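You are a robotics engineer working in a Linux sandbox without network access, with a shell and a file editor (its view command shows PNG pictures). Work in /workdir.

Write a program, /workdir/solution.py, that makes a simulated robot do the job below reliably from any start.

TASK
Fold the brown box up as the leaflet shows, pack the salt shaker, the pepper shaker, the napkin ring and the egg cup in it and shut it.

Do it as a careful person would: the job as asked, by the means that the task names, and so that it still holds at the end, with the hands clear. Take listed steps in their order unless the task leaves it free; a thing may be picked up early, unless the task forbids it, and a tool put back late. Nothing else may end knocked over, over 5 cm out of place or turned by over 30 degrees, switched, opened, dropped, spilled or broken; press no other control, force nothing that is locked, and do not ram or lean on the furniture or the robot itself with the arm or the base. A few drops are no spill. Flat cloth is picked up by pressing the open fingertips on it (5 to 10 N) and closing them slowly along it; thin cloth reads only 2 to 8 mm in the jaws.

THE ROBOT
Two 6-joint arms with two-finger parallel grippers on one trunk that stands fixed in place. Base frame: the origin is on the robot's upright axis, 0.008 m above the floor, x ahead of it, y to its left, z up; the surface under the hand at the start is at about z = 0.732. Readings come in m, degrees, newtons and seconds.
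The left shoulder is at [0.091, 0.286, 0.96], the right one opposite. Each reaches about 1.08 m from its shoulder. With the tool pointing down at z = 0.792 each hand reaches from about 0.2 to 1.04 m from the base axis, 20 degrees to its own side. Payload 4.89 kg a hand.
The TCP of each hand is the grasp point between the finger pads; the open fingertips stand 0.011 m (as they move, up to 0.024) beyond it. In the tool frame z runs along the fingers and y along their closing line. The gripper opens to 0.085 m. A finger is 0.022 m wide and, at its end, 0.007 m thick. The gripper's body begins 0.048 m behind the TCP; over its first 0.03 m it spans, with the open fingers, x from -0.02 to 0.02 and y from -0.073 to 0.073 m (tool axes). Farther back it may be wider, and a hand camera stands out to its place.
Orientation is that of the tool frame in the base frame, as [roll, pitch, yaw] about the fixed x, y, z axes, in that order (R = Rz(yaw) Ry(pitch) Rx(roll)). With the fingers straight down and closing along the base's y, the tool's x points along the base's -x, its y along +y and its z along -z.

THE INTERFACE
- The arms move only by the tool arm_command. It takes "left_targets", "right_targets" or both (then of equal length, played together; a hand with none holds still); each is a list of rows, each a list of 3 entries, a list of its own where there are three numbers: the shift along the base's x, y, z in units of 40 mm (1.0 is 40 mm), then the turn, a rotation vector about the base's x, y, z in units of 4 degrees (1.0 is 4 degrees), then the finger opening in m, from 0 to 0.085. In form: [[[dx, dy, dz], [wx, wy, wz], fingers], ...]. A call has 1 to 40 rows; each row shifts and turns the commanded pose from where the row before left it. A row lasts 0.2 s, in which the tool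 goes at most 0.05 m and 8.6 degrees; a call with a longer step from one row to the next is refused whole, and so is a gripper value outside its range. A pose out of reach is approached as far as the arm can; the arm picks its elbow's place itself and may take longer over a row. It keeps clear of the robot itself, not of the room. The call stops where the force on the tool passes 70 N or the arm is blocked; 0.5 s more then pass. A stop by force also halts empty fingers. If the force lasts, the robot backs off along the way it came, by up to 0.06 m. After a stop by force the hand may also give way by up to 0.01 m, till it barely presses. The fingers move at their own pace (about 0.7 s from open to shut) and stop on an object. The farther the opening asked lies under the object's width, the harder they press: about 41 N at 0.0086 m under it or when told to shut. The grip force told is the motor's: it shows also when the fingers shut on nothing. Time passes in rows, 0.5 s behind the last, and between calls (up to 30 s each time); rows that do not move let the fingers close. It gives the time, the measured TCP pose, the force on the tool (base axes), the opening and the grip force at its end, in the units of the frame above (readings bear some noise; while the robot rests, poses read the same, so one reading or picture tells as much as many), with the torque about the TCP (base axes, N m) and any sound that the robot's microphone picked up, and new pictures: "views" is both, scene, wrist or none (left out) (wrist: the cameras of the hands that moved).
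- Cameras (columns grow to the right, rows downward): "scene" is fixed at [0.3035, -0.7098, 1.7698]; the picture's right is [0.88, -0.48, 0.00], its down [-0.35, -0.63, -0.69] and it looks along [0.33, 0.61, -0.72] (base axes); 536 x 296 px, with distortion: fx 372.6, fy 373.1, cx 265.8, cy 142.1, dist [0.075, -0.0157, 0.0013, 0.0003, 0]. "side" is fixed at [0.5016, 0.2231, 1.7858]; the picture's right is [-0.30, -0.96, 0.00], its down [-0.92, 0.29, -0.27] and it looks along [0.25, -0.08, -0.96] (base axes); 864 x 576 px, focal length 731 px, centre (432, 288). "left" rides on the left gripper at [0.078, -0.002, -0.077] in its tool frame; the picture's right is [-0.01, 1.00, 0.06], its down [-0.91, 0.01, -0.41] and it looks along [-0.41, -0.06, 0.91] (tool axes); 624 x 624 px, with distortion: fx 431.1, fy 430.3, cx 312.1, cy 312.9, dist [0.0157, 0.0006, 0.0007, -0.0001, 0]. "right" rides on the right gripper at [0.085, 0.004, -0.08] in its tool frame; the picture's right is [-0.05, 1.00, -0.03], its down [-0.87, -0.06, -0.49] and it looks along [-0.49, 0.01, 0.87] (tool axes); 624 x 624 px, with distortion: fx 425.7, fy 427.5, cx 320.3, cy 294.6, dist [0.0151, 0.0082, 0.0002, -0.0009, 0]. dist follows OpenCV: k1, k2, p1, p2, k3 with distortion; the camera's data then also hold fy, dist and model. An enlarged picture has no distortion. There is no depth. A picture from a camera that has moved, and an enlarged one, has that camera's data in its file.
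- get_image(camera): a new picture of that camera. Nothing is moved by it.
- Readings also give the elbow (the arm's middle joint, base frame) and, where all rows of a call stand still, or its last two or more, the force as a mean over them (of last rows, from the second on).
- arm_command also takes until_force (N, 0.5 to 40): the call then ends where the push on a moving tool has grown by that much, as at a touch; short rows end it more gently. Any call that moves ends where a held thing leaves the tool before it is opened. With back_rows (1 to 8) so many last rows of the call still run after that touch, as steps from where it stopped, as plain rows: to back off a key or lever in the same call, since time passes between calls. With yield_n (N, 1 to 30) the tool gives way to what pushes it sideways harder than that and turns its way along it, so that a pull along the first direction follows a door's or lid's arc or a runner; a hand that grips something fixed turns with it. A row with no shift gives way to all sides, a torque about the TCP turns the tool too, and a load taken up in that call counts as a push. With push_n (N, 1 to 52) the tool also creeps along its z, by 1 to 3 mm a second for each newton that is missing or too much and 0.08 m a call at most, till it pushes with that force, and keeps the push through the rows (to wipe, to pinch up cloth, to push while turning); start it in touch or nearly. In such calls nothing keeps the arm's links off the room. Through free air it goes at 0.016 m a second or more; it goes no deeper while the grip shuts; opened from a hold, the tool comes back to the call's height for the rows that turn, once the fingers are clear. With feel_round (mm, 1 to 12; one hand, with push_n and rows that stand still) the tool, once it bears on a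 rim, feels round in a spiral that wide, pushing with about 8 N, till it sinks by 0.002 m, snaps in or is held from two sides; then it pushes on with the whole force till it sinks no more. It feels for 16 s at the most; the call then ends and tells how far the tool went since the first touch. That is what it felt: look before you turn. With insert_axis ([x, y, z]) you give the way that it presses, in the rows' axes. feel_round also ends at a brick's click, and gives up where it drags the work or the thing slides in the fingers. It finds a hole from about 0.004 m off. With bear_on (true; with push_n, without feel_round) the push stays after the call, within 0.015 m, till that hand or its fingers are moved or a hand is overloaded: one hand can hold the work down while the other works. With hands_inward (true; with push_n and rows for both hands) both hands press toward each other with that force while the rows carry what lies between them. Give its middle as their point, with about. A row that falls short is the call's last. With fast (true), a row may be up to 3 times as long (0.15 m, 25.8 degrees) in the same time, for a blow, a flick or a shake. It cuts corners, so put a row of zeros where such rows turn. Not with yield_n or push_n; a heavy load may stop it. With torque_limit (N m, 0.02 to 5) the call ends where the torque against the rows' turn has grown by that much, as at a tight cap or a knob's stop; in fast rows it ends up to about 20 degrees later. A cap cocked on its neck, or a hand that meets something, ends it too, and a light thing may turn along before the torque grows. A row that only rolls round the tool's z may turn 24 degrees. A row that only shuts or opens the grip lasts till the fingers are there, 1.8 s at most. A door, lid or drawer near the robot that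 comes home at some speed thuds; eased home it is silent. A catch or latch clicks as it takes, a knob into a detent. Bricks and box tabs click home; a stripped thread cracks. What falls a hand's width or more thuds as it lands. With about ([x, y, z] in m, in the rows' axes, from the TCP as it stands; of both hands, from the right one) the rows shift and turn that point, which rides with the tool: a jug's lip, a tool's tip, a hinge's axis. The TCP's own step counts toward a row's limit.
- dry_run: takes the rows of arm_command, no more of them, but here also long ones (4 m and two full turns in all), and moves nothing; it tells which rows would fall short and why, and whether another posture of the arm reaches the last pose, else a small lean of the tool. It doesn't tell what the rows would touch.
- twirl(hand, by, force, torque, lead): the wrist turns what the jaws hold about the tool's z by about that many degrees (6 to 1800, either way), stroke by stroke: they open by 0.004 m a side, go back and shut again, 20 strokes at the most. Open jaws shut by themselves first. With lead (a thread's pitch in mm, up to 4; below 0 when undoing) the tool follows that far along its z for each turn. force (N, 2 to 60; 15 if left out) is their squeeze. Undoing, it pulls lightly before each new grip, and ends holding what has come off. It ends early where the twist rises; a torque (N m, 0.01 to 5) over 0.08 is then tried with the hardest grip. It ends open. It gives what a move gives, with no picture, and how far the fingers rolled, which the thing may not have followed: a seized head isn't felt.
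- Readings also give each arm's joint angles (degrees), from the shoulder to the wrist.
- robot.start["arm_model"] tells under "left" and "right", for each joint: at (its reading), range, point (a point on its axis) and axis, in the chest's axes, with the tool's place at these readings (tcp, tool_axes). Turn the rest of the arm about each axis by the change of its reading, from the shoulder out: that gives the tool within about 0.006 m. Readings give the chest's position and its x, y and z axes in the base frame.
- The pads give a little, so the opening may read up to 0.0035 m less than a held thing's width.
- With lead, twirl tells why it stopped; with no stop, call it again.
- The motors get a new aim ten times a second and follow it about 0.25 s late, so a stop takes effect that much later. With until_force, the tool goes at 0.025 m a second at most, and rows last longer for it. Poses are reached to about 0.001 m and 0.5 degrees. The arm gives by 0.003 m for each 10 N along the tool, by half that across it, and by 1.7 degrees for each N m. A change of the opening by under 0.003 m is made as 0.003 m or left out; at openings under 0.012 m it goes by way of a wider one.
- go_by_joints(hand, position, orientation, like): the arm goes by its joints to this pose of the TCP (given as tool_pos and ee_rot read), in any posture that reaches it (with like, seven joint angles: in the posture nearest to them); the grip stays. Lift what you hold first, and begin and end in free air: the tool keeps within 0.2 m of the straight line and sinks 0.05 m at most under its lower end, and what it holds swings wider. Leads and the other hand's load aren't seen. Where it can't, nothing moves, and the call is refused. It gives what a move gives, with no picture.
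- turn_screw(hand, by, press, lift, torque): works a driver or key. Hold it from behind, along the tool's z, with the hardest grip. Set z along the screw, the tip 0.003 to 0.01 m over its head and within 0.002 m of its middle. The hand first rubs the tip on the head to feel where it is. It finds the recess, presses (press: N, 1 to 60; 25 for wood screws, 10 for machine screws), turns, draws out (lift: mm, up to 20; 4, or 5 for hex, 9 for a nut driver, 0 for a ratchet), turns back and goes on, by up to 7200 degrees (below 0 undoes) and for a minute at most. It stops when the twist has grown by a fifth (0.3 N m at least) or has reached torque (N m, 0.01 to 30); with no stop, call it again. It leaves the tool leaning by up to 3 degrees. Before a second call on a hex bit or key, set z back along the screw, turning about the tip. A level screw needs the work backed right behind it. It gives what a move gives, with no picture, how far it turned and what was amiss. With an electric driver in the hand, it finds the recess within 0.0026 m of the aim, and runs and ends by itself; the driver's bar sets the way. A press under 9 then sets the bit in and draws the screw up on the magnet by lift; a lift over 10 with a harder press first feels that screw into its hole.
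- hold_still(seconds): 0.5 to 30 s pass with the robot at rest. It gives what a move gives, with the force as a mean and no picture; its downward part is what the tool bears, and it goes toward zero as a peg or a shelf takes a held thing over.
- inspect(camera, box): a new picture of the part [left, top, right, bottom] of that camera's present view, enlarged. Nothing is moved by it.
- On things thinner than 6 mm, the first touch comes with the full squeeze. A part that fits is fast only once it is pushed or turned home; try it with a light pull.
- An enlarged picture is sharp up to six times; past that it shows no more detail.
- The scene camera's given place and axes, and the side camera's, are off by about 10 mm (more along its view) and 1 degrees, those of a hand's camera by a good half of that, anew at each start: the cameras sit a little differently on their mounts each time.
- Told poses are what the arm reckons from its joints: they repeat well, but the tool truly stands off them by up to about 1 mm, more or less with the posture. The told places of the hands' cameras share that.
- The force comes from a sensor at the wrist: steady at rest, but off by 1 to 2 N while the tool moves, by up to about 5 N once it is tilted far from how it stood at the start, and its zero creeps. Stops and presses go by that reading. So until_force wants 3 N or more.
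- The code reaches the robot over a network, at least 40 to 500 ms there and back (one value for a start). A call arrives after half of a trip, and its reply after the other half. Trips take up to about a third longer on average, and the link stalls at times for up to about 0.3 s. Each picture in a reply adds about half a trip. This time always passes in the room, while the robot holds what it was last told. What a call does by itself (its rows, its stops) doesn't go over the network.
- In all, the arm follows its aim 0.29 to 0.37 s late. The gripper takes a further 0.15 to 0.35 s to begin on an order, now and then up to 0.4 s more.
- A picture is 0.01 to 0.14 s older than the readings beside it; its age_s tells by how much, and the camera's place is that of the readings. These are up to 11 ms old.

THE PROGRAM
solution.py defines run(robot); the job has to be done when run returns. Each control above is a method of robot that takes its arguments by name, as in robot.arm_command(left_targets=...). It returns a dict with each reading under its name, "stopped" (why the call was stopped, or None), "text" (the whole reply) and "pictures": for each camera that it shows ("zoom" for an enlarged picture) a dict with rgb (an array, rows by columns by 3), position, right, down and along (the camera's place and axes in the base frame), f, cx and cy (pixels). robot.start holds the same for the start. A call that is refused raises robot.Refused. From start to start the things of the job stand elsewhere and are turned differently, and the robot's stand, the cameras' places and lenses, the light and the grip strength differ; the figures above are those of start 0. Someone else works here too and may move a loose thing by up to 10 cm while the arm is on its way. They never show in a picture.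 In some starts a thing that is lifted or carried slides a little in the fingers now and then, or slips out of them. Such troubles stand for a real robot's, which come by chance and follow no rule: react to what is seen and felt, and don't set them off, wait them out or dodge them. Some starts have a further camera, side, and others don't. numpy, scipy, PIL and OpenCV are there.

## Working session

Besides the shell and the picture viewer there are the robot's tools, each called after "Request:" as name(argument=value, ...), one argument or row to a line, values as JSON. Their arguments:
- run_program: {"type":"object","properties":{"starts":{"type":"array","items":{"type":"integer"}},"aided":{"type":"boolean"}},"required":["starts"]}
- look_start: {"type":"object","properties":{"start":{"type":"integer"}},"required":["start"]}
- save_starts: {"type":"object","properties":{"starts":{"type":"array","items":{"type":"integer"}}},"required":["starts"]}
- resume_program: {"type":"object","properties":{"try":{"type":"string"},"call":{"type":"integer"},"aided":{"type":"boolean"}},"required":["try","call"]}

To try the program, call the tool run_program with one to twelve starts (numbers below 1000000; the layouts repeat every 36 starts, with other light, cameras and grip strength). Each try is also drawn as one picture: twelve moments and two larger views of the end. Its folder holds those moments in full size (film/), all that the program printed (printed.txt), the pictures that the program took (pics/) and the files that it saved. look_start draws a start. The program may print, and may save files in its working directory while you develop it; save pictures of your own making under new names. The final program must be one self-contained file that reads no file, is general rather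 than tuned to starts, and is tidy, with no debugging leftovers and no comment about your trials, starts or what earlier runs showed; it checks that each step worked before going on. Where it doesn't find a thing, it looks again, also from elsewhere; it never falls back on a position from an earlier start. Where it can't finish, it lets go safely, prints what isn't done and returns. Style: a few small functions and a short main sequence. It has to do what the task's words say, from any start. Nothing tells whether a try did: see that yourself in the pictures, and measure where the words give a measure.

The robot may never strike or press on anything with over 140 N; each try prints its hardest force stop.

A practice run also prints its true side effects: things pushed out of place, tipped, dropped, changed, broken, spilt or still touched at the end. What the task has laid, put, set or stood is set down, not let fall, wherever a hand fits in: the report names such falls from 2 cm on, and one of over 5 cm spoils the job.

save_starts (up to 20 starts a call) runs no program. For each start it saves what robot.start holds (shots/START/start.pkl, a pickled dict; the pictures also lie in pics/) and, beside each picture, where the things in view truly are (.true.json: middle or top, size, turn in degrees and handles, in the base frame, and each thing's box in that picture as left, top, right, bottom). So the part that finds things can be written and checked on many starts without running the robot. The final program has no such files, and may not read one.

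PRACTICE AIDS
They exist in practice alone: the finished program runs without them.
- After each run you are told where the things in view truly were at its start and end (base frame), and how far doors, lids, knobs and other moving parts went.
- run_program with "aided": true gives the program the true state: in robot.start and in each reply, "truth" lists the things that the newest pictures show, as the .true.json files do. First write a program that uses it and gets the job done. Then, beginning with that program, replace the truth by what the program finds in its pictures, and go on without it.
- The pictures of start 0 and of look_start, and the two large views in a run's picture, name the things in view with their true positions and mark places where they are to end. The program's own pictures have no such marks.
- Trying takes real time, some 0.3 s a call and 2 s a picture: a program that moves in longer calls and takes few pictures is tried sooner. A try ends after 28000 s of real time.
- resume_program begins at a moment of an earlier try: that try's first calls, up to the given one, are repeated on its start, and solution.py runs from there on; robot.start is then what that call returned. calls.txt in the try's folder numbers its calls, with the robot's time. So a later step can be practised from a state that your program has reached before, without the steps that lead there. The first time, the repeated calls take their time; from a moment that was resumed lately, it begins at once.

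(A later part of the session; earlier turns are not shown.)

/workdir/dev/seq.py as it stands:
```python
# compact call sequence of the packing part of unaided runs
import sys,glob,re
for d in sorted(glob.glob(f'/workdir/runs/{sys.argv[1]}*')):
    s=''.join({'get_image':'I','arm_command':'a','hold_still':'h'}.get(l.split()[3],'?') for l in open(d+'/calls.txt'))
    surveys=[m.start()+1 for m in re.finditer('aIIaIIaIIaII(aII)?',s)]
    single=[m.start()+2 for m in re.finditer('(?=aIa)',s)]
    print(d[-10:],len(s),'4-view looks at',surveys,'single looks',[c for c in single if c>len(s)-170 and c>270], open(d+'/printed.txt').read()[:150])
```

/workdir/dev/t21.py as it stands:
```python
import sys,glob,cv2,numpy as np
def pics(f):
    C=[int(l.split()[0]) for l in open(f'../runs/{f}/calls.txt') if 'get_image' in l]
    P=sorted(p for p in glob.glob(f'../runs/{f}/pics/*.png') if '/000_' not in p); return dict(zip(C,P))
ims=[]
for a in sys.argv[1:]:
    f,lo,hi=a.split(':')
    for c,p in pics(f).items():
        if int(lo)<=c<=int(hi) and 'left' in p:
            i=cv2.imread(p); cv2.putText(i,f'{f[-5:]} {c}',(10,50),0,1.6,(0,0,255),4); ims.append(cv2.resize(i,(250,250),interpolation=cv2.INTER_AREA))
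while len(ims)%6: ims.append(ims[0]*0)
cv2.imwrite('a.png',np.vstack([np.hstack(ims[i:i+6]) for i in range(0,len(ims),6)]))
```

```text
truly, parts that move: brown box right back ear turns from 90 (shut) to 0 (open) degrees: 0 at the start, -35.4 to 147 on the way, 89.5 at the end; brown box right lid wing turns from 90 (shut) to 0 (open) degrees: 0 at the start, 0 to 162.4 on the way, 95.9 at the end; brown box right side turns from 90 (shut) to 0 (open) degrees: 0 at the start, 0 to 148.5 on the way, 90.4 at the end; brown box back wall turns from 90 (shut) to 0 (open) degrees: -0 at the start, -1.2 to 90.5 on the way, 87.7 at the end; brown box lid turns from 90 (shut) to 0 (open) degrees: 0 at the start, -1.9 to 92.9 on the way, 92.9 at the end; brown box right front ear turns from 90 (shut) to 0 (open) degrees: -0 at the start, -35.4 to 143.3 on the way, 89.6 at the end; brown box lid flap turns from 90 (shut) to 0 (open) degrees: 0 at the start, 0 to 101.1 on the way, 86.9 at the end; brown box front wall turns from 90 (shut) to 0 (open) degrees: -0 at the start, -0 to 90.6 on the way, 89.6 at the end

start 40052: the program ran to its end; ended at 897 s after 432 calls; force stops 0; side effects: none; picture: runs/049_start40052/film.png
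truly, at the start (base frame, m): brown box middle [0.629, 0.131, 0.748], turned 138.0 degrees; salt shaker middle [0.827, 0.282, 0.767], turned 37.0 degrees; brown box inside top [0.628, 0.13, 0.75], turned 138.0 degrees; pepper shaker middle [0.688, 0.423, 0.767], turned -17.0 degrees; napkin ring middle [0.924, 0.38, 0.76], turned -115.0 degrees; egg cup middle [0.919, 0.297, 0.767], turned -86.0 degrees; brown box left lid wing middle [0.558, -0.108, 0.748], turned to 0.0 degrees (shut 90.0, open 0.0); brown box lid middle [0.48, -0.033, 0.748], turned to 0.0 degrees (shut 90.0, open 0.0); brown box left back ear middle [0.641, -0.031, 0.748], turned to 0.0 degrees (shut 90.0, open 0.0); brown box back wall middle [0.553, 0.047, 0.748], turned to -0.0 degrees (shut 90.0, open 0.0); brown box lid flap middle [0.411, -0.11, 0.748], turned to 0.0 degrees (shut 90.0, open 0.0); brown box right lid wing middle [0.398, 0.036, 0.748], turned to 0.0 degrees (shut 90.0, open 0.0); brown box left side middle [0.716, 0.052, 0.748], turned to 0.0 degrees (shut 90.0, open 0.0); brown box right back ear middle [0.466, 0.127, 0.748], turned to 0.0 degrees (shut 90.0, open 0.0); brown box right side middle [0.541, 0.21, 0.748], turned to 0.0 degrees (shut 90.0, open 0.0); brown box right front ear middle [0.616, 0.294, 0.748], turned to -0.0 degrees (shut 90.0, open 0.0)
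truly, at the end (base frame, m): brown box middle [0.687, -0.019, 0.748], turned 73.0 degrees; salt shaker middle [0.69, -0.058, 0.77], turned 65.0 degrees; brown box inside top [0.685, -0.018, 0.75], turned 73.0 degrees; pepper shaker middle [0.65, 0.029, 0.77], turned 6.0 degrees; napkin ring middle [0.694, 0.045, 0.763], turned 147.0 degrees; egg cup middle [0.63, -0.041, 0.77], turned -132.0 degrees; brown box lid flap middle [0.552, 0.023, 0.96], turned to 57.1 degrees (shut 90.0, open 0.0); brown box left lid wing middle [0.546, -0.064, 0.872], turned to 96.6 degrees (shut 90.0, open 0.0); brown box right lid wing middle [0.596, 0.099, 0.872], turned to 95.0 degrees (shut 90.0, open 0.0); brown box lid middle [0.552, 0.023, 0.865], turned to 34.8 degrees (shut 90.0, open 0.0); brown box left back ear middle [0.589, -0.053, 0.774], turned to 88.2 degrees (shut 90.0, open 0.0); brown box left side middle [0.66, -0.106, 0.775], turned to 91.4 degrees (shut 90.0, open 0.0); brown box right back ear middle [0.625, 0.065, 0.774], turned to 88.2 degrees (shut 90.0, open 0.0); brown box back wall middle [0.586, 0.013, 0.767], turned to 43.6 degrees (shut 90.0, open 0.0); brown box wall top middle [0.767, -0.043, 0.802], turned to 78.3 degrees (shut 90.0, open 0.0); brown box right side middle [0.714, 0.068, 0.775], turned to 91.4 degrees (shut 90.0, open 0.0)
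truly, parts that move: brown box left lid wing turns from 90 (shut) to 0 (open) degrees: 0 at the start, 0 to 163.3 on the way, 96.6 at the end; brown box lid turns from 90 (shut) to 0 (open) degrees: 0 at the start, -1.8 to 74.7 on the way, 34.8 at the end; brown box left back ear turns from 90 (shut) to 0 (open) degrees: 0 at the start, -36.6 to 146 on the way, 88.2 at the end; brown box back wall turns from 90 (shut) to 0 (open) degrees: -0 at the start, -1.2 to 90.5 on the way, 43.6 at the end; brown box lid flap turns from 90 (shut) to 0 (open) degrees: 0 at the start, 0 to 143.5 on the way, 57.1 at the end; brown box right lid wing turns from 90 (shut) to 0 (open) degrees: 0 at the start, 0 to 160.3 on the way, 95 at the end; brown box left side turns from 90 (shut) to 0 (open) degrees: 0 at the start, 0 to 148.8 on the way, 91.4 at the end; brown box right back ear turns from 90 (shut) to 0 (open) degrees: 0 at the start, -39.2 to 143.7 on the way, 88.2 at the end
Stopped: the lid does not stay shut. Not done: shutting the box.

start 40055: the program ran to its end; ended at 893 s after 390 calls; force stops 0; side effects: none; picture: runs/049_start40055/film.png
truly, at the start (base frame, m): brown box middle [0.737, -0.01, 0.751], turned 79.0 degrees; salt shaker middle [0.749, 0.35, 0.77], turned -28.0 degrees; brown box inside top [0.735, -0.01, 0.753], turned 79.0 degrees; pepper shaker middle [0.748, 0.23, 0.77], turned 117.0 degrees; napkin ring middle [0.836, 0.213, 0.763], turned -23.0 degrees; egg cup middle [0.627, 0.295, 0.768], turned 173.0 degrees; brown box left back ear middle [0.603, -0.104, 0.751], turned to 0.0 degrees (shut 90.0, open 0.0); brown box left lid wing middle [0.495, -0.071, 0.751], turned to 0.0 degrees (shut 90.0,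 open 0.0); brown box back wall middle [0.626, 0.012, 0.751], turned to -0.0 degrees (shut 90.0, open 0.0); brown box lid middle [0.52, 0.034, 0.751], turned to 0.0 degrees (shut 90.0, open 0.0); brown box left side middle [0.713, -0.126, 0.751], turned to 0.0 degrees (shut 90.0, open 0.0); brown box right lid wing middle [0.538, 0.14, 0.751], turned to 0.0 degrees (shut 90.0, open 0.0); brown box lid flap middle [0.418, 0.054, 0.751], turned to 0.0 degrees (shut 90.0, open 0.0); brown box right back ear middle [0.65, 0.128, 0.751], turned to 0.0 degrees (shut 90.0, open 0.0); brown box left front ear middle [0.824, -0.148, 0.751], turned to -0.0 degrees (shut 90.0, open 0.0); brown box right side middle [0.76, 0.106, 0.751], turned to 0.0 degrees (shut 90.0, open 0.0)
truly, at the end (base frame, m): brown box middle [0.573, -0.002, 0.751], turned 87.0 degrees; salt shaker middle [0.593, -0.038, 0.773], turned -69.0 degrees; brown box inside top [0.571, -0.002, 0.753], turned 87.0 degrees; pepper shaker middle [0.595, 0.031, 0.773], turned 156.0 degrees; napkin ring middle [0.531, -0.037, 0.766], turned 7.0 degrees; egg cup middle [0.535, 0.035, 0.771], turned 175.0 degrees; brown box left lid wing middle [0.565, -0.087, 0.783], turned to 95.4 degrees (shut 90.0, open 0.0); brown box right lid wing middle [0.573, 0.082, 0.783], turned to 96.6 degrees (shut 90.0, open 0.0); brown box left side middle [0.568, -0.094, 0.778], turned to 90.1 degrees (shut 90.0, open 0.0); brown box right side middle [0.577, 0.089, 0.778], turned to 90.3 degrees (shut 90.0, open 0.0); brown box right back ear middle [0.492, 0.064, 0.778], turned to 89.5 degrees (shut 90.0, open 0.0); brown box lid middle [0.566, -0.002, 0.803], turned to 92.9 degrees (shut 90.0, open 0.0); brown box left back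 ear middle [0.486, -0.06, 0.778], turned to 89.5 degrees (shut 90.0, open 0.0); brown box back wall middle [0.485, 0.002, 0.778], turned to 87.7 degrees (shut 90.0, open 0.0); brown box left front ear middle [0.653, -0.068, 0.778], turned to 89.6 degrees (shut 90.0, open 0.0); brown box wall top middle [0.656, -0.006, 0.804], turned to 92.1 degrees (shut 90.0, open 0.0)
truly, parts that move: brown box left back ear turns from 90 (shut) to 0 (open) degrees: 0 at the start, -29.5 to 146.4 on the way, 89.5 at the end; brown box left lid wing turns from 90 (shut) to 0 (open) degrees: 0 at the start, 0 to 160.3 on the way, 95.4 at the end; brown box back wall turns from 90 (shut) to 0 (open) degrees: -0 at the start, -0.6 to 90.5 on the way, 87.7 at the end; brown box lid turns from 90 (shut) to 0 (open) degrees: 0 at the start, -1.3 to 92.9 on the way, 92.9 at the end; brown box left side turns from 90 (shut) to 0 (open) degrees: 0 at the start, 0 to 147.2 on the way, 90.1 at the end; brown box right lid wing turns from 90 (shut) to 0 (open) degrees: 0 at the start, 0 to 162.6 on the way, 96.6 at the end; brown box lid flap turns from 90 (shut) to 0 (open) degrees: 0 at the start, 0 to 101.3 on the way, 86.8 at the end; brown box right back ear turns from 90 (shut) to 0 (open) degrees: 0 at the start, -37 to 147.1 on the way, 89.5 at the end

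start 40058: the program ran to its end; ended at 882 s after 399 calls; force stops 0; side effects: none; picture: runs/049_start40058/film.png
truly, at the start (base frame, m): brown box middle [0.563, -0.046, 0.749], turned 139.0 degrees; salt shaker middle [0.661, 0.229, 0.767], turned -75.0 degrees; brown box inside top [0.561, -0.047, 0.751], turned 139.0 degrees; pepper shaker middle [0.69, 0.369, 0.767], turned -68.0 degrees; napkin ring middle [0.589, 0.227, 0.763], turned -31.0 degrees; egg cup middle [0.821, 0.243, 0.769], turned 163.0 degrees; brown box back wall middle [0.489, -0.132, 0.749], turned to -0.0 degrees (shut 90.0, open 0.0); brown box left side middle [0.652, -0.123, 0.749], turned to 0.0 degrees (shut 90.0, open 0.0); brown box left back ear middle [0.579, -0.208, 0.749], turned to 0.0 degrees (shut 90.0, open 0.0); brown box right side middle [0.473, 0.031, 0.749], turned to 0.0 degrees (shut 90.0, open 0.0); brown box right back ear middle [0.4, -0.055, 0.749], turned to 0.0 degrees (shut 90.0, open 0.0); brown box front wall middle [0.636, 0.04, 0.749], turned to -0.0 degrees (shut 90.0, open 0.0); brown box lid middle [0.419, -0.214, 0.749], turned to 0.0 degrees (shut 90.0, open 0.0); brown box left front ear middle [0.725, -0.037, 0.749], turned to -0.0 degrees (shut 90.0, open 0.0); brown box left lid wing middle [0.498, -0.287, 0.749], turned to 0.0 degrees (shut 90.0, open 0.0); brown box right front ear middle [0.546, 0.116, 0.749], turned to -0.0 degrees (shut 90.0, open 0.0)
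truly, at the end (base frame, m): brown box middle [0.588, 0.018, 0.749], turned 87.0 degrees; salt shaker middle [0.608, -0.019, 0.77], turned -34.0 degrees; brown box inside top [0.587, 0.018, 0.751], turned 87.0 degrees; pepper shaker middle [0.613, 0.052, 0.77], turned -119.0 degrees; napkin ring middle [0.544, -0.019, 0.766], turned -7.0 degrees; egg cup middle [0.548, 0.054, 0.772], turned 151.0 degrees; brown box left lid wing middle [0.58, -0.068, 0.782], turned to 94.4 degrees (shut 90.0, open 0.0); brown box right lid wing middle [0.589, 0.102, 0.782], turned to 96.3 degrees (shut 90.0, open 0.0); brown box left side middle [0.584, -0.074, 0.776], turned to 89.3 degrees (shut 90.0, open 0.0); brown box right side middle [0.593, 0.109, 0.776], turned to 90.0 degrees (shut 90.0, open 0.0); brown box lid middle [0.581, 0.018, 0.802], turned to 92.3 degrees (shut 90.0, open 0.0); brown box right back ear middle [0.508, 0.084, 0.776], turned to 89.5 degrees (shut 90.0, open 0.0); brown box left back ear middle [0.502, -0.041, 0.776], turned to 89.7 degrees (shut 90.0, open 0.0); brown box back wall middle [0.501, 0.022, 0.776], turned to 87.6 degrees (shut 90.0, open 0.0); brown box left front ear middle [0.669, -0.049, 0.776], turned to 89.6 degrees (shut 90.0, open 0.0); brown box wall top middle [0.672, 0.014, 0.803], turned to 79.2 degrees (shut 90.0, open 0.0)
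truly, parts that move: brown box back wall turns from 90 (shut) to 0 (open) degrees: -0 at the start, -1.1 to 90.5 on the way, 87.6 at the end; brown box left side turns from 90 (shut) to 0 (open) degrees: 0 at the start, 0 to 149 on the way, 89.3 at the end; brown box left back ear turns from 90 (shut) to 0 (open) degrees: 0 at the start, -37.2 to 147.3 on the way, 89.7 at the end; brown box right side turns from 90 (shut) to 0 (open) degrees: 0 at the start, 0 to 150.3 on the way, 90 at the end; brown box right back ear turns from 90 (shut) to 0 (open) degrees: 0 at the start, -42.8 to 146.9 on the way, 89.5 at the end; brown box front wall turns from 90 (shut) to 0 (open) degrees: -0 at the start, -0 to 90.6 on the way, 89.6 at the end; brown box lid turns from 90 (shut) to 0 (open) degrees: 0 at the start, -1.8 to 92.3 on the way, 92.3 at the end; brown box left front ear turns from 90 (shut) to 0 (open) degrees: -0 at the start, -37.3 to 144.1 on the way, 89.6 at the end

start 40061: the program ran to its end; ended at 946 s after 399 calls; force stops 0; side effects: none; picture: runs/049_start40061/film.png
truly, at the start (base frame, m): brown box middle [0.674, 0.077, 0.743], turned -179.0 degrees; salt shaker middle [0.823, 0.391, 0.762], turned 136.0 degrees; brown box inside top [0.674, 0.075, 0.745], turned -179.0 degrees; pepper shaker middle [0.772, 0.442, 0.762], turned -54.0 degrees; napkin ring middle [0.609, 0.422, 0.755], turned -105.0 degrees; egg cup middle [0.6, 0.314, 0.76], turned 66.0 degrees; brown box right back ear middle [0.558, -0.037, 0.743], turned to 0.0 degrees (shut 90.0, open 0.0); brown box right lid wing middle [0.57, -0.149, 0.743], turned to 0.0 degrees (shut 90.0, open 0.0); brown box back wall middle [0.676, -0.036,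 0.743], turned to -0.0 degrees (shut 90.0, open 0.0); brown box lid middle [0.677, -0.144, 0.743], turned to 0.0 degrees (shut 90.0, open 0.0); brown box right side middle [0.556, 0.075, 0.743], turned to 0.0 degrees (shut 90.0, open 0.0); brown box lid flap middle [0.678, -0.248, 0.743], turned to 0.0 degrees (shut 90.0, open 0.0); brown box inner wall middle [0.672, 0.249, 0.743], turned to -0.0 degrees (shut 90.0, open 0.0); brown box right front ear middle [0.555, 0.188, 0.743], turned to -0.0 degrees (shut 90.0, open 0.0); brown box left lid wing middle [0.785, -0.146, 0.743], turned to 0.0 degrees (shut 90.0, open 0.0); brown box left back ear middle [0.794, -0.034, 0.743], turned to 0.0 degrees (shut 90.0, open 0.0)
truly, at the end (base frame, m): brown box middle [0.567, 0.002, 0.743], turned 87.0 degrees; salt shaker middle [0.587, -0.034, 0.765], turned 176.0 degrees; brown box inside top [0.565, 0.002, 0.745], turned 87.0 degrees; pepper shaker middle [0.53, 0.038, 0.765], turned -39.0 degrees; napkin ring middle [0.588, 0.038, 0.758], turned -157.0 degrees; egg cup middle [0.526, -0.031, 0.763], turned 96.0 degrees; brown box left lid wing middle [0.558, -0.083, 0.776], turned to 94.3 degrees (shut 90.0, open 0.0); brown box right lid wing middle [0.568, 0.087, 0.776], turned to 95.0 degrees (shut 90.0, open 0.0); brown box left side middle [0.561, -0.089, 0.77], turned to 89.3 degrees (shut 90.0, open 0.0); brown box right side middle [0.572, 0.094, 0.77], turned to 89.8 degrees (shut 90.0, open 0.0); brown box right back ear middle [0.487, 0.069, 0.77], turned to 89.5 degrees (shut 90.0, open 0.0); brown box lid middle [0.56, 0.003, 0.796], turned to 92.4 degrees (shut 90.0, open 0.0); brown box left back ear middle [0.48, -0.055, 0.77], turned to 89.7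 degrees (shut 90.0, open 0.0); brown box back wall middle [0.479, 0.007, 0.77], turned to 87.6 degrees (shut 90.0, open 0.0); brown box left front ear middle [0.646, -0.065, 0.77], turned to 89.6 degrees (shut 90.0, open 0.0); brown box wall top middle [0.65, -0.002, 0.797], turned to 80.7 degrees (shut 90.0, open 0.0)
truly, parts that move: brown box right back ear turns from 90 (shut) to 0 (open) degrees: 0 at the start, -32.2 to 148.3 on the way, 89.5 at the end; brown box right lid wing turns from 90 (shut) to 0 (open) degrees: 0 at the start, 0 to 159.8 on the way, 95 at the end; brown box back wall turns from 90 (shut) to 0 (open) degrees: -0 at the start, -1 to 90.5 on the way, 87.6 at the end; brown box lid turns from 90 (shut) to 0 (open) degrees: 0 at the start, -1.9 to 92.4 on the way, 92.4 at the end; brown box right side turns from 90 (shut) to 0 (open) degrees: 0 at the start, 0 to 147.8 on the way, 89.8 at the end; brown box lid flap turns from 90 (shut) to 0 (open) degrees: 0 at the start, 0 to 101.1 on the way, 87.3 at the end; brown box inner wall turns from 90 (shut) to 0 (open) degrees: -0 at the start, -0 to 122.4 on the way, 98.5 at the end; brown box right front ear turns from 90 (shut) to 0 (open) degrees: -0 at the start, -32.2 to 143.4 on the way, 89.6 at the end

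start 40064: the program ran to its end; ended at 857 s after 398 calls; force stops 0; side effects: none; picture: runs/049_start40064/film.png
truly, at the start (base frame, m): brown box middle [0.723, -0.089, 0.747], turned 175.0 degrees; salt shaker middle [0.781, 0.384, 0.766], turned -108.0 degrees; brown box inside top [0.723, -0.09, 0.748], turned 175.0 degrees; pepper shaker middle [0.818, 0.199, 0.766], turned 136.0 degrees; napkin ring middle [0.945, 0.261, 0.76], turned 40.0 degrees; egg cup middle [0.639, 0.168, 0.764], turned 56.0 degrees; brown box right back ear middle [0.595, -0.19, 0.747], turned to 0.0 degrees (shut 90.0, open 0.0); brown box right lid wing middle [0.596, -0.303, 0.747], turned to 0.0 degrees (shut 90.0, open 0.0); brown box right side middle [0.606, -0.078, 0.747], turned to 0.0 degrees (shut 90.0, open 0.0); brown box back wall middle [0.713, -0.201, 0.747], turned to -0.0 degrees (shut 90.0, open 0.0); brown box lid middle [0.703, -0.309, 0.747], turned to 0.0 degrees (shut 90.0, open 0.0); brown box right front ear middle [0.616, 0.034, 0.747], turned to -0.0 degrees (shut 90.0, open 0.0); brown box lid flap middle [0.694, -0.412, 0.747], turned to 0.0 degrees (shut 90.0, open 0.0); brown box inner wall middle [0.739, 0.083, 0.747], turned to -0.0 degrees (shut 90.0, open 0.0); brown box front wall middle [0.734, 0.024, 0.747], turned to -0.0 degrees (shut 90.0, open 0.0); brown box left back ear middle [0.83, -0.211, 0.747], turned to 0.0 degrees (shut 90.0, open 0.0)
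truly, at the end (base frame, m): brown box middle [0.558, -0.027, 0.747], turned 87.0 degrees; salt shaker middle [0.579, 0.004, 0.769], turned -114.0 degrees; brown box inside top [0.556, -0.027, 0.748], turned 87.0 degrees; pepper shaker middle [0.576, -0.066, 0.769], turned 176.0 degrees; napkin ring middle [0.517, 0.012, 0.763], turned 104.0 degrees; egg cup middle [0.516, -0.06, 0.767], turned 56.0 degrees; brown box left lid wing middle [0.549, -0.111, 0.778], turned to 97.2 degrees (shut 90.0, open 0.0); brown box right lid wing middle [0.559, 0.058, 0.778], turned to 95.7 degrees (shut 90.0, open 0.0); brown box left side middle [0.552, -0.119, 0.774], turned to 89.4 degrees (shut 90.0, open 0.0); brown box right side middle [0.563, 0.064, 0.774], turned to 89.8 degrees (shut 90.0, open 0.0); brown box right back ear middle [0.478, 0.04, 0.774], turned to 89.5 degrees (shut 90.0, open 0.0); brown box lid middle [0.551, -0.027, 0.799], turned to 93.2 degrees (shut 90.0, open 0.0); brown box left back ear middle [0.471, -0.084, 0.774], turned to 89.7 degrees (shut 90.0, open 0.0); brown box left front ear middle [0.637, -0.095, 0.774], turned to 89.6 degrees (shut 90.0, open 0.0); brown box wall top middle [0.641, -0.032, 0.801], turned to 78.7 degrees (shut 90.0, open 0.0); brown box back wall middle [0.47, -0.022, 0.774], turned to 87.7 degrees (shut 90.0, open 0.0)
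truly, parts that move: brown box right back ear turns from 90 (shut) to 0 (open) degrees: 0 at the start, -39.7 to 145.9 on the way, 89.5 at the end; brown box right lid wing turns from 90 (shut) to 0 (open) degrees: 0 at the start, 0 to 160.7 on the way, 95.7 at the end; brown box right side turns from 90 (shut) to 0 (open) degrees: 0 at the start, 0 to 149.5 on the way, 89.8 at the end; brown box back wall turns from 90 (shut) to 0 (open) degrees: -0 at the start, -0.9 to 90.5 on the way, 87.7 at the end; brown box lid turns from 90 (shut) to 0 (open) degrees: 0 at the start, -1.7 to 93.2 on the way, 93.2 at the end; brown box right front ear turns from 90 (shut) to 0 (open) degrees: -0 at the start, -39.7 to 143.4 on the way, 89.6 at the end; brown box lid flap turns from 90 (shut) to 0 (open) degrees: 0 at the start, 0 to 101.3 on the way, 86.6 at the end; brown box inner wall turns from 90 (shut) to 0 (open) degrees: -0 at the start, -0 to 123.1 on the way, 100.4 at the end

start 40067: the program ran to its end; ended at 877 s after 387 calls; force stops 0; side effects: none; picture: runs/049_start40067/film.png
truly, at the start (base frame, m): brown box middle [0.601, 0.023, 0.732], turned 139.0 degrees; salt shaker middle [0.781, 0.382, 0.75], turned -145.0 degrees; brown box inside top [0.6, 0.021, 0.733], turned 139.0 degrees; pepper shaker middle [0.79, 0.159, 0.75], turned -132.0 degrees; napkin ring middle [0.82, 0.29, 0.745], turned -78.0 degrees; egg cup middle [0.684, 0.357, 0.749], turned -57.0 degrees; brown box back wall middle [0.527, -0.063, 0.732], turned to -0.0 degrees (shut 90.0, open 0.0); brown box left back ear middle [0.617, -0.14, 0.732], turned to 0.0 degrees (shut 90.0, open 0.0); brown box lid middle [0.456, -0.144, 0.732], turned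 to 0.0 degrees (shut 90.0, open 0.0); brown box right front ear middle [0.586, 0.185, 0.732], turned to -0.0 degrees (shut 90.0, open 0.0); brown box left lid wing middle [0.535, -0.218, 0.732], turned to 0.0 degrees (shut 90.0, open 0.0); brown box left side middle [0.691, -0.055, 0.732], turned to 0.0 degrees (shut 90.0, open 0.0); brown box right back ear middle [0.439, 0.015, 0.732], turned to 0.0 degrees (shut 90.0, open 0.0); brown box right lid wing middle [0.373, -0.076, 0.732], turned to 0.0 degrees (shut 90.0, open 0.0); brown box right side middle [0.512, 0.1, 0.732], turned to 0.0 degrees (shut 90.0, open 0.0); brown box lid flap middle [0.388, -0.222, 0.732], turned to 0.0 degrees (shut 90.0, open 0.0)
truly, at the end (base frame, m): brown box middle [0.56, -0.004, 0.732], turned 87.0 degrees; salt shaker middle [0.524, 0.034, 0.753], turned -113.0 degrees; brown box inside top [0.559, -0.004, 0.733], turned 87.0 degrees; pepper shaker middle [0.582, -0.039, 0.753], turned -92.0 degrees; napkin ring middle [0.581, 0.027, 0.748], turned -38.0 degrees; egg cup middle [0.52, -0.036, 0.752], turned -37.0 degrees; brown box left lid wing middle [0.552, -0.089, 0.763], turned to 97.0 degrees (shut 90.0, open 0.0); brown box right lid wing middle [0.561, 0.081, 0.763], turned to 95.7 degrees (shut 90.0, open 0.0); brown box left side middle [0.555, -0.096, 0.758], turned to 89.4 degrees (shut 90.0, open 0.0); brown box right side middle [0.565, 0.087, 0.758], turned to 90.1 degrees (shut 90.0, open 0.0); brown box right back ear middle [0.481, 0.062, 0.758], turned to 89.5 degrees (shut 90.0, open 0.0); brown box lid middle [0.553, -0.004, 0.783], turned to 93.1 degrees (shut 90.0, open 0.0); brown box left back ear middle [0.474, -0.062, 0.758], turned to 89.6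 degrees (shut 90.0, open 0.0); brown box left front ear middle [0.64, -0.071, 0.758], turned to 89.6 degrees (shut 90.0, open 0.0); brown box wall top middle [0.644, -0.009, 0.785], turned to 79.8 degrees (shut 90.0, open 0.0); brown box back wall middle [0.473, 0.0, 0.758], turned to 87.7 degrees (shut 90.0, open 0.0)
truly, parts that move: brown box back wall turns from 90 (shut) to 0 (open) degrees: -0 at the start, -0.6 to 90.5 on the way, 87.7 at the end; brown box left back ear turns from 90 (shut) to 0 (open) degrees: 0 at the start, -45.2 to 144.9 on the way, 89.6 at the end; brown box lid turns from 90 (shut) to 0 (open) degrees: 0 at the start, -1.8 to 93.1 on the way, 93.1 at the end; brown box right front ear turns from 90 (shut) to 0 (open) degrees: -0 at the start, -45.3 to 144 on the way, 89.6 at the end; brown box left lid wing turns from 90 (shut) to 0 (open) degrees: 0 at the start, 0 to 163.1 on the way, 97 at the end; brown box left side turns from 90 (shut) to 0 (open) degrees: 0 at the start, 0 to 150.9 on the way, 89.4 at the end; brown box right back ear turns from 90 (shut) to 0 (open) degrees: 0 at the start, -45.2 to 148 on the way, 89.5 at the end; brown box right lid wing turns from 90 (shut) to 0 (open) degrees: 0 at the start, 0 to 160.6 on the way, 95.7 at the end
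```

```bash
cd /workdir
python dev/seq.py 049; sed -n '362,432p' runs/049_start40052/calls.txt | tr '\n' ';' | sed 's/arm_command/a/g; s/get_image/I/g'; cd dev; sed -i "s/ and 'left' in p//" t21.py; sed -i 's/(250,250)/(375,375)/; s/%6/%4/; s/i+6/i+4/; s/len(ims),6/len(ims),4/' t21.py; python t21.py 049_start40052:355:432
```

```text
start40034 388 4-view looks at [3, 46] single looks [296, 298, 315, 317, 334, 336, 353, 355] 
start40037 398 4-view looks at [3, 57] single looks [306, 308, 325, 327, 344, 346, 363, 365] 
start40040 388 4-view looks at [3, 46] single looks [296, 298, 315, 317, 334, 336, 353, 355] 
start40043 387 4-view looks at [3, 46] single looks [295, 297, 314, 316, 333, 335, 352, 354] 
start40046 397 4-view looks at [3, 56] single looks [305, 307, 324, 326, 343, 345, 362, 364] 
start40049 400 4-view looks at [3, 56] single looks [308, 310, 327, 329, 346, 348, 365, 367] 
start40052 432 4-view looks at [3, 46] single looks [295, 297, 314, 316, 333, 335, 352, 354] Stopped: the lid does not stay shut. Not done: shutting the box.

start40055 390 4-view looks at [3, 46] single looks [298, 300, 317, 319, 336, 338, 355, 357] 
start40058 399 4-view looks at [3, 56] single looks [307, 309, 326, 328, 345, 347, 364, 366] 
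start40061 399 4-view looks at [3, 56] single looks [307, 309, 326, 328, 345, 347, 364, 366] 
start40064 398 4-view looks at [3, 58] single looks [306, 308, 325, 327, 344, 346, 363, 365] 
start40067 387 4-view looks at [3, 46] single looks [295, 297, 314, 316, 333, 335, 352, 354] 
362 730.1 s a;363 731.4 s a;364 733.1 s a;365 736.4 s a;366 736.5 s I;367 736.7 s I;368 739.7 s a;369 741.5 s a;370 743.1 s a;371 748.8 s a;372 750.7 s a;373 752.6 s a;374 754.1 s a;375 755.8 s a;376 756.6 s a;377 759.7 s a;378 761.8 s a;379 766.7 s a;380 769.8 s a;381 780.3 s hold_still;382 781.8 s a;383 782.7 s a;384 783.9 s a;385 784.8 s a;386 788.3 s a;387 788.4 s I;388 788.5 s I;389 791.2 s a;390 792.9 s a;391 794.6 s a;392 800.3 s a;393 802.0 s a;394 803.8 s a;395 805.3 s a;396 807.7 s a;397 808.6 s a;398 811.8 s a;399 813.9 s a;400 819.5 s a;401 822.4 s a;402 833.0 s hold_still;403 834.5 s a;404 835.4 s a;405 836.5 s a;406 837.5 s a;407 840.9 s a;408 841.0 s I;409 841.3 s I;410 843.9 s a;411 845.6 s a;412 847.3 s a;413 853.0 s a;414 854.7 s a;415 856.6 s a;416 858.1 s a;417 859.8 s a;418 860.9 s a;419 864.0 s a;420 866.1 s a;421 871.0 s a;422 873.3 s a;423 883.9 s hold_still;424 885.4 s a;425 886.3 s a;426 887.6 s a;427 891.1 s a;428 891.2 s I;429 891.3 s I;430 893.0 s a;431 894.3 s a;432 897.0 s a;
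```

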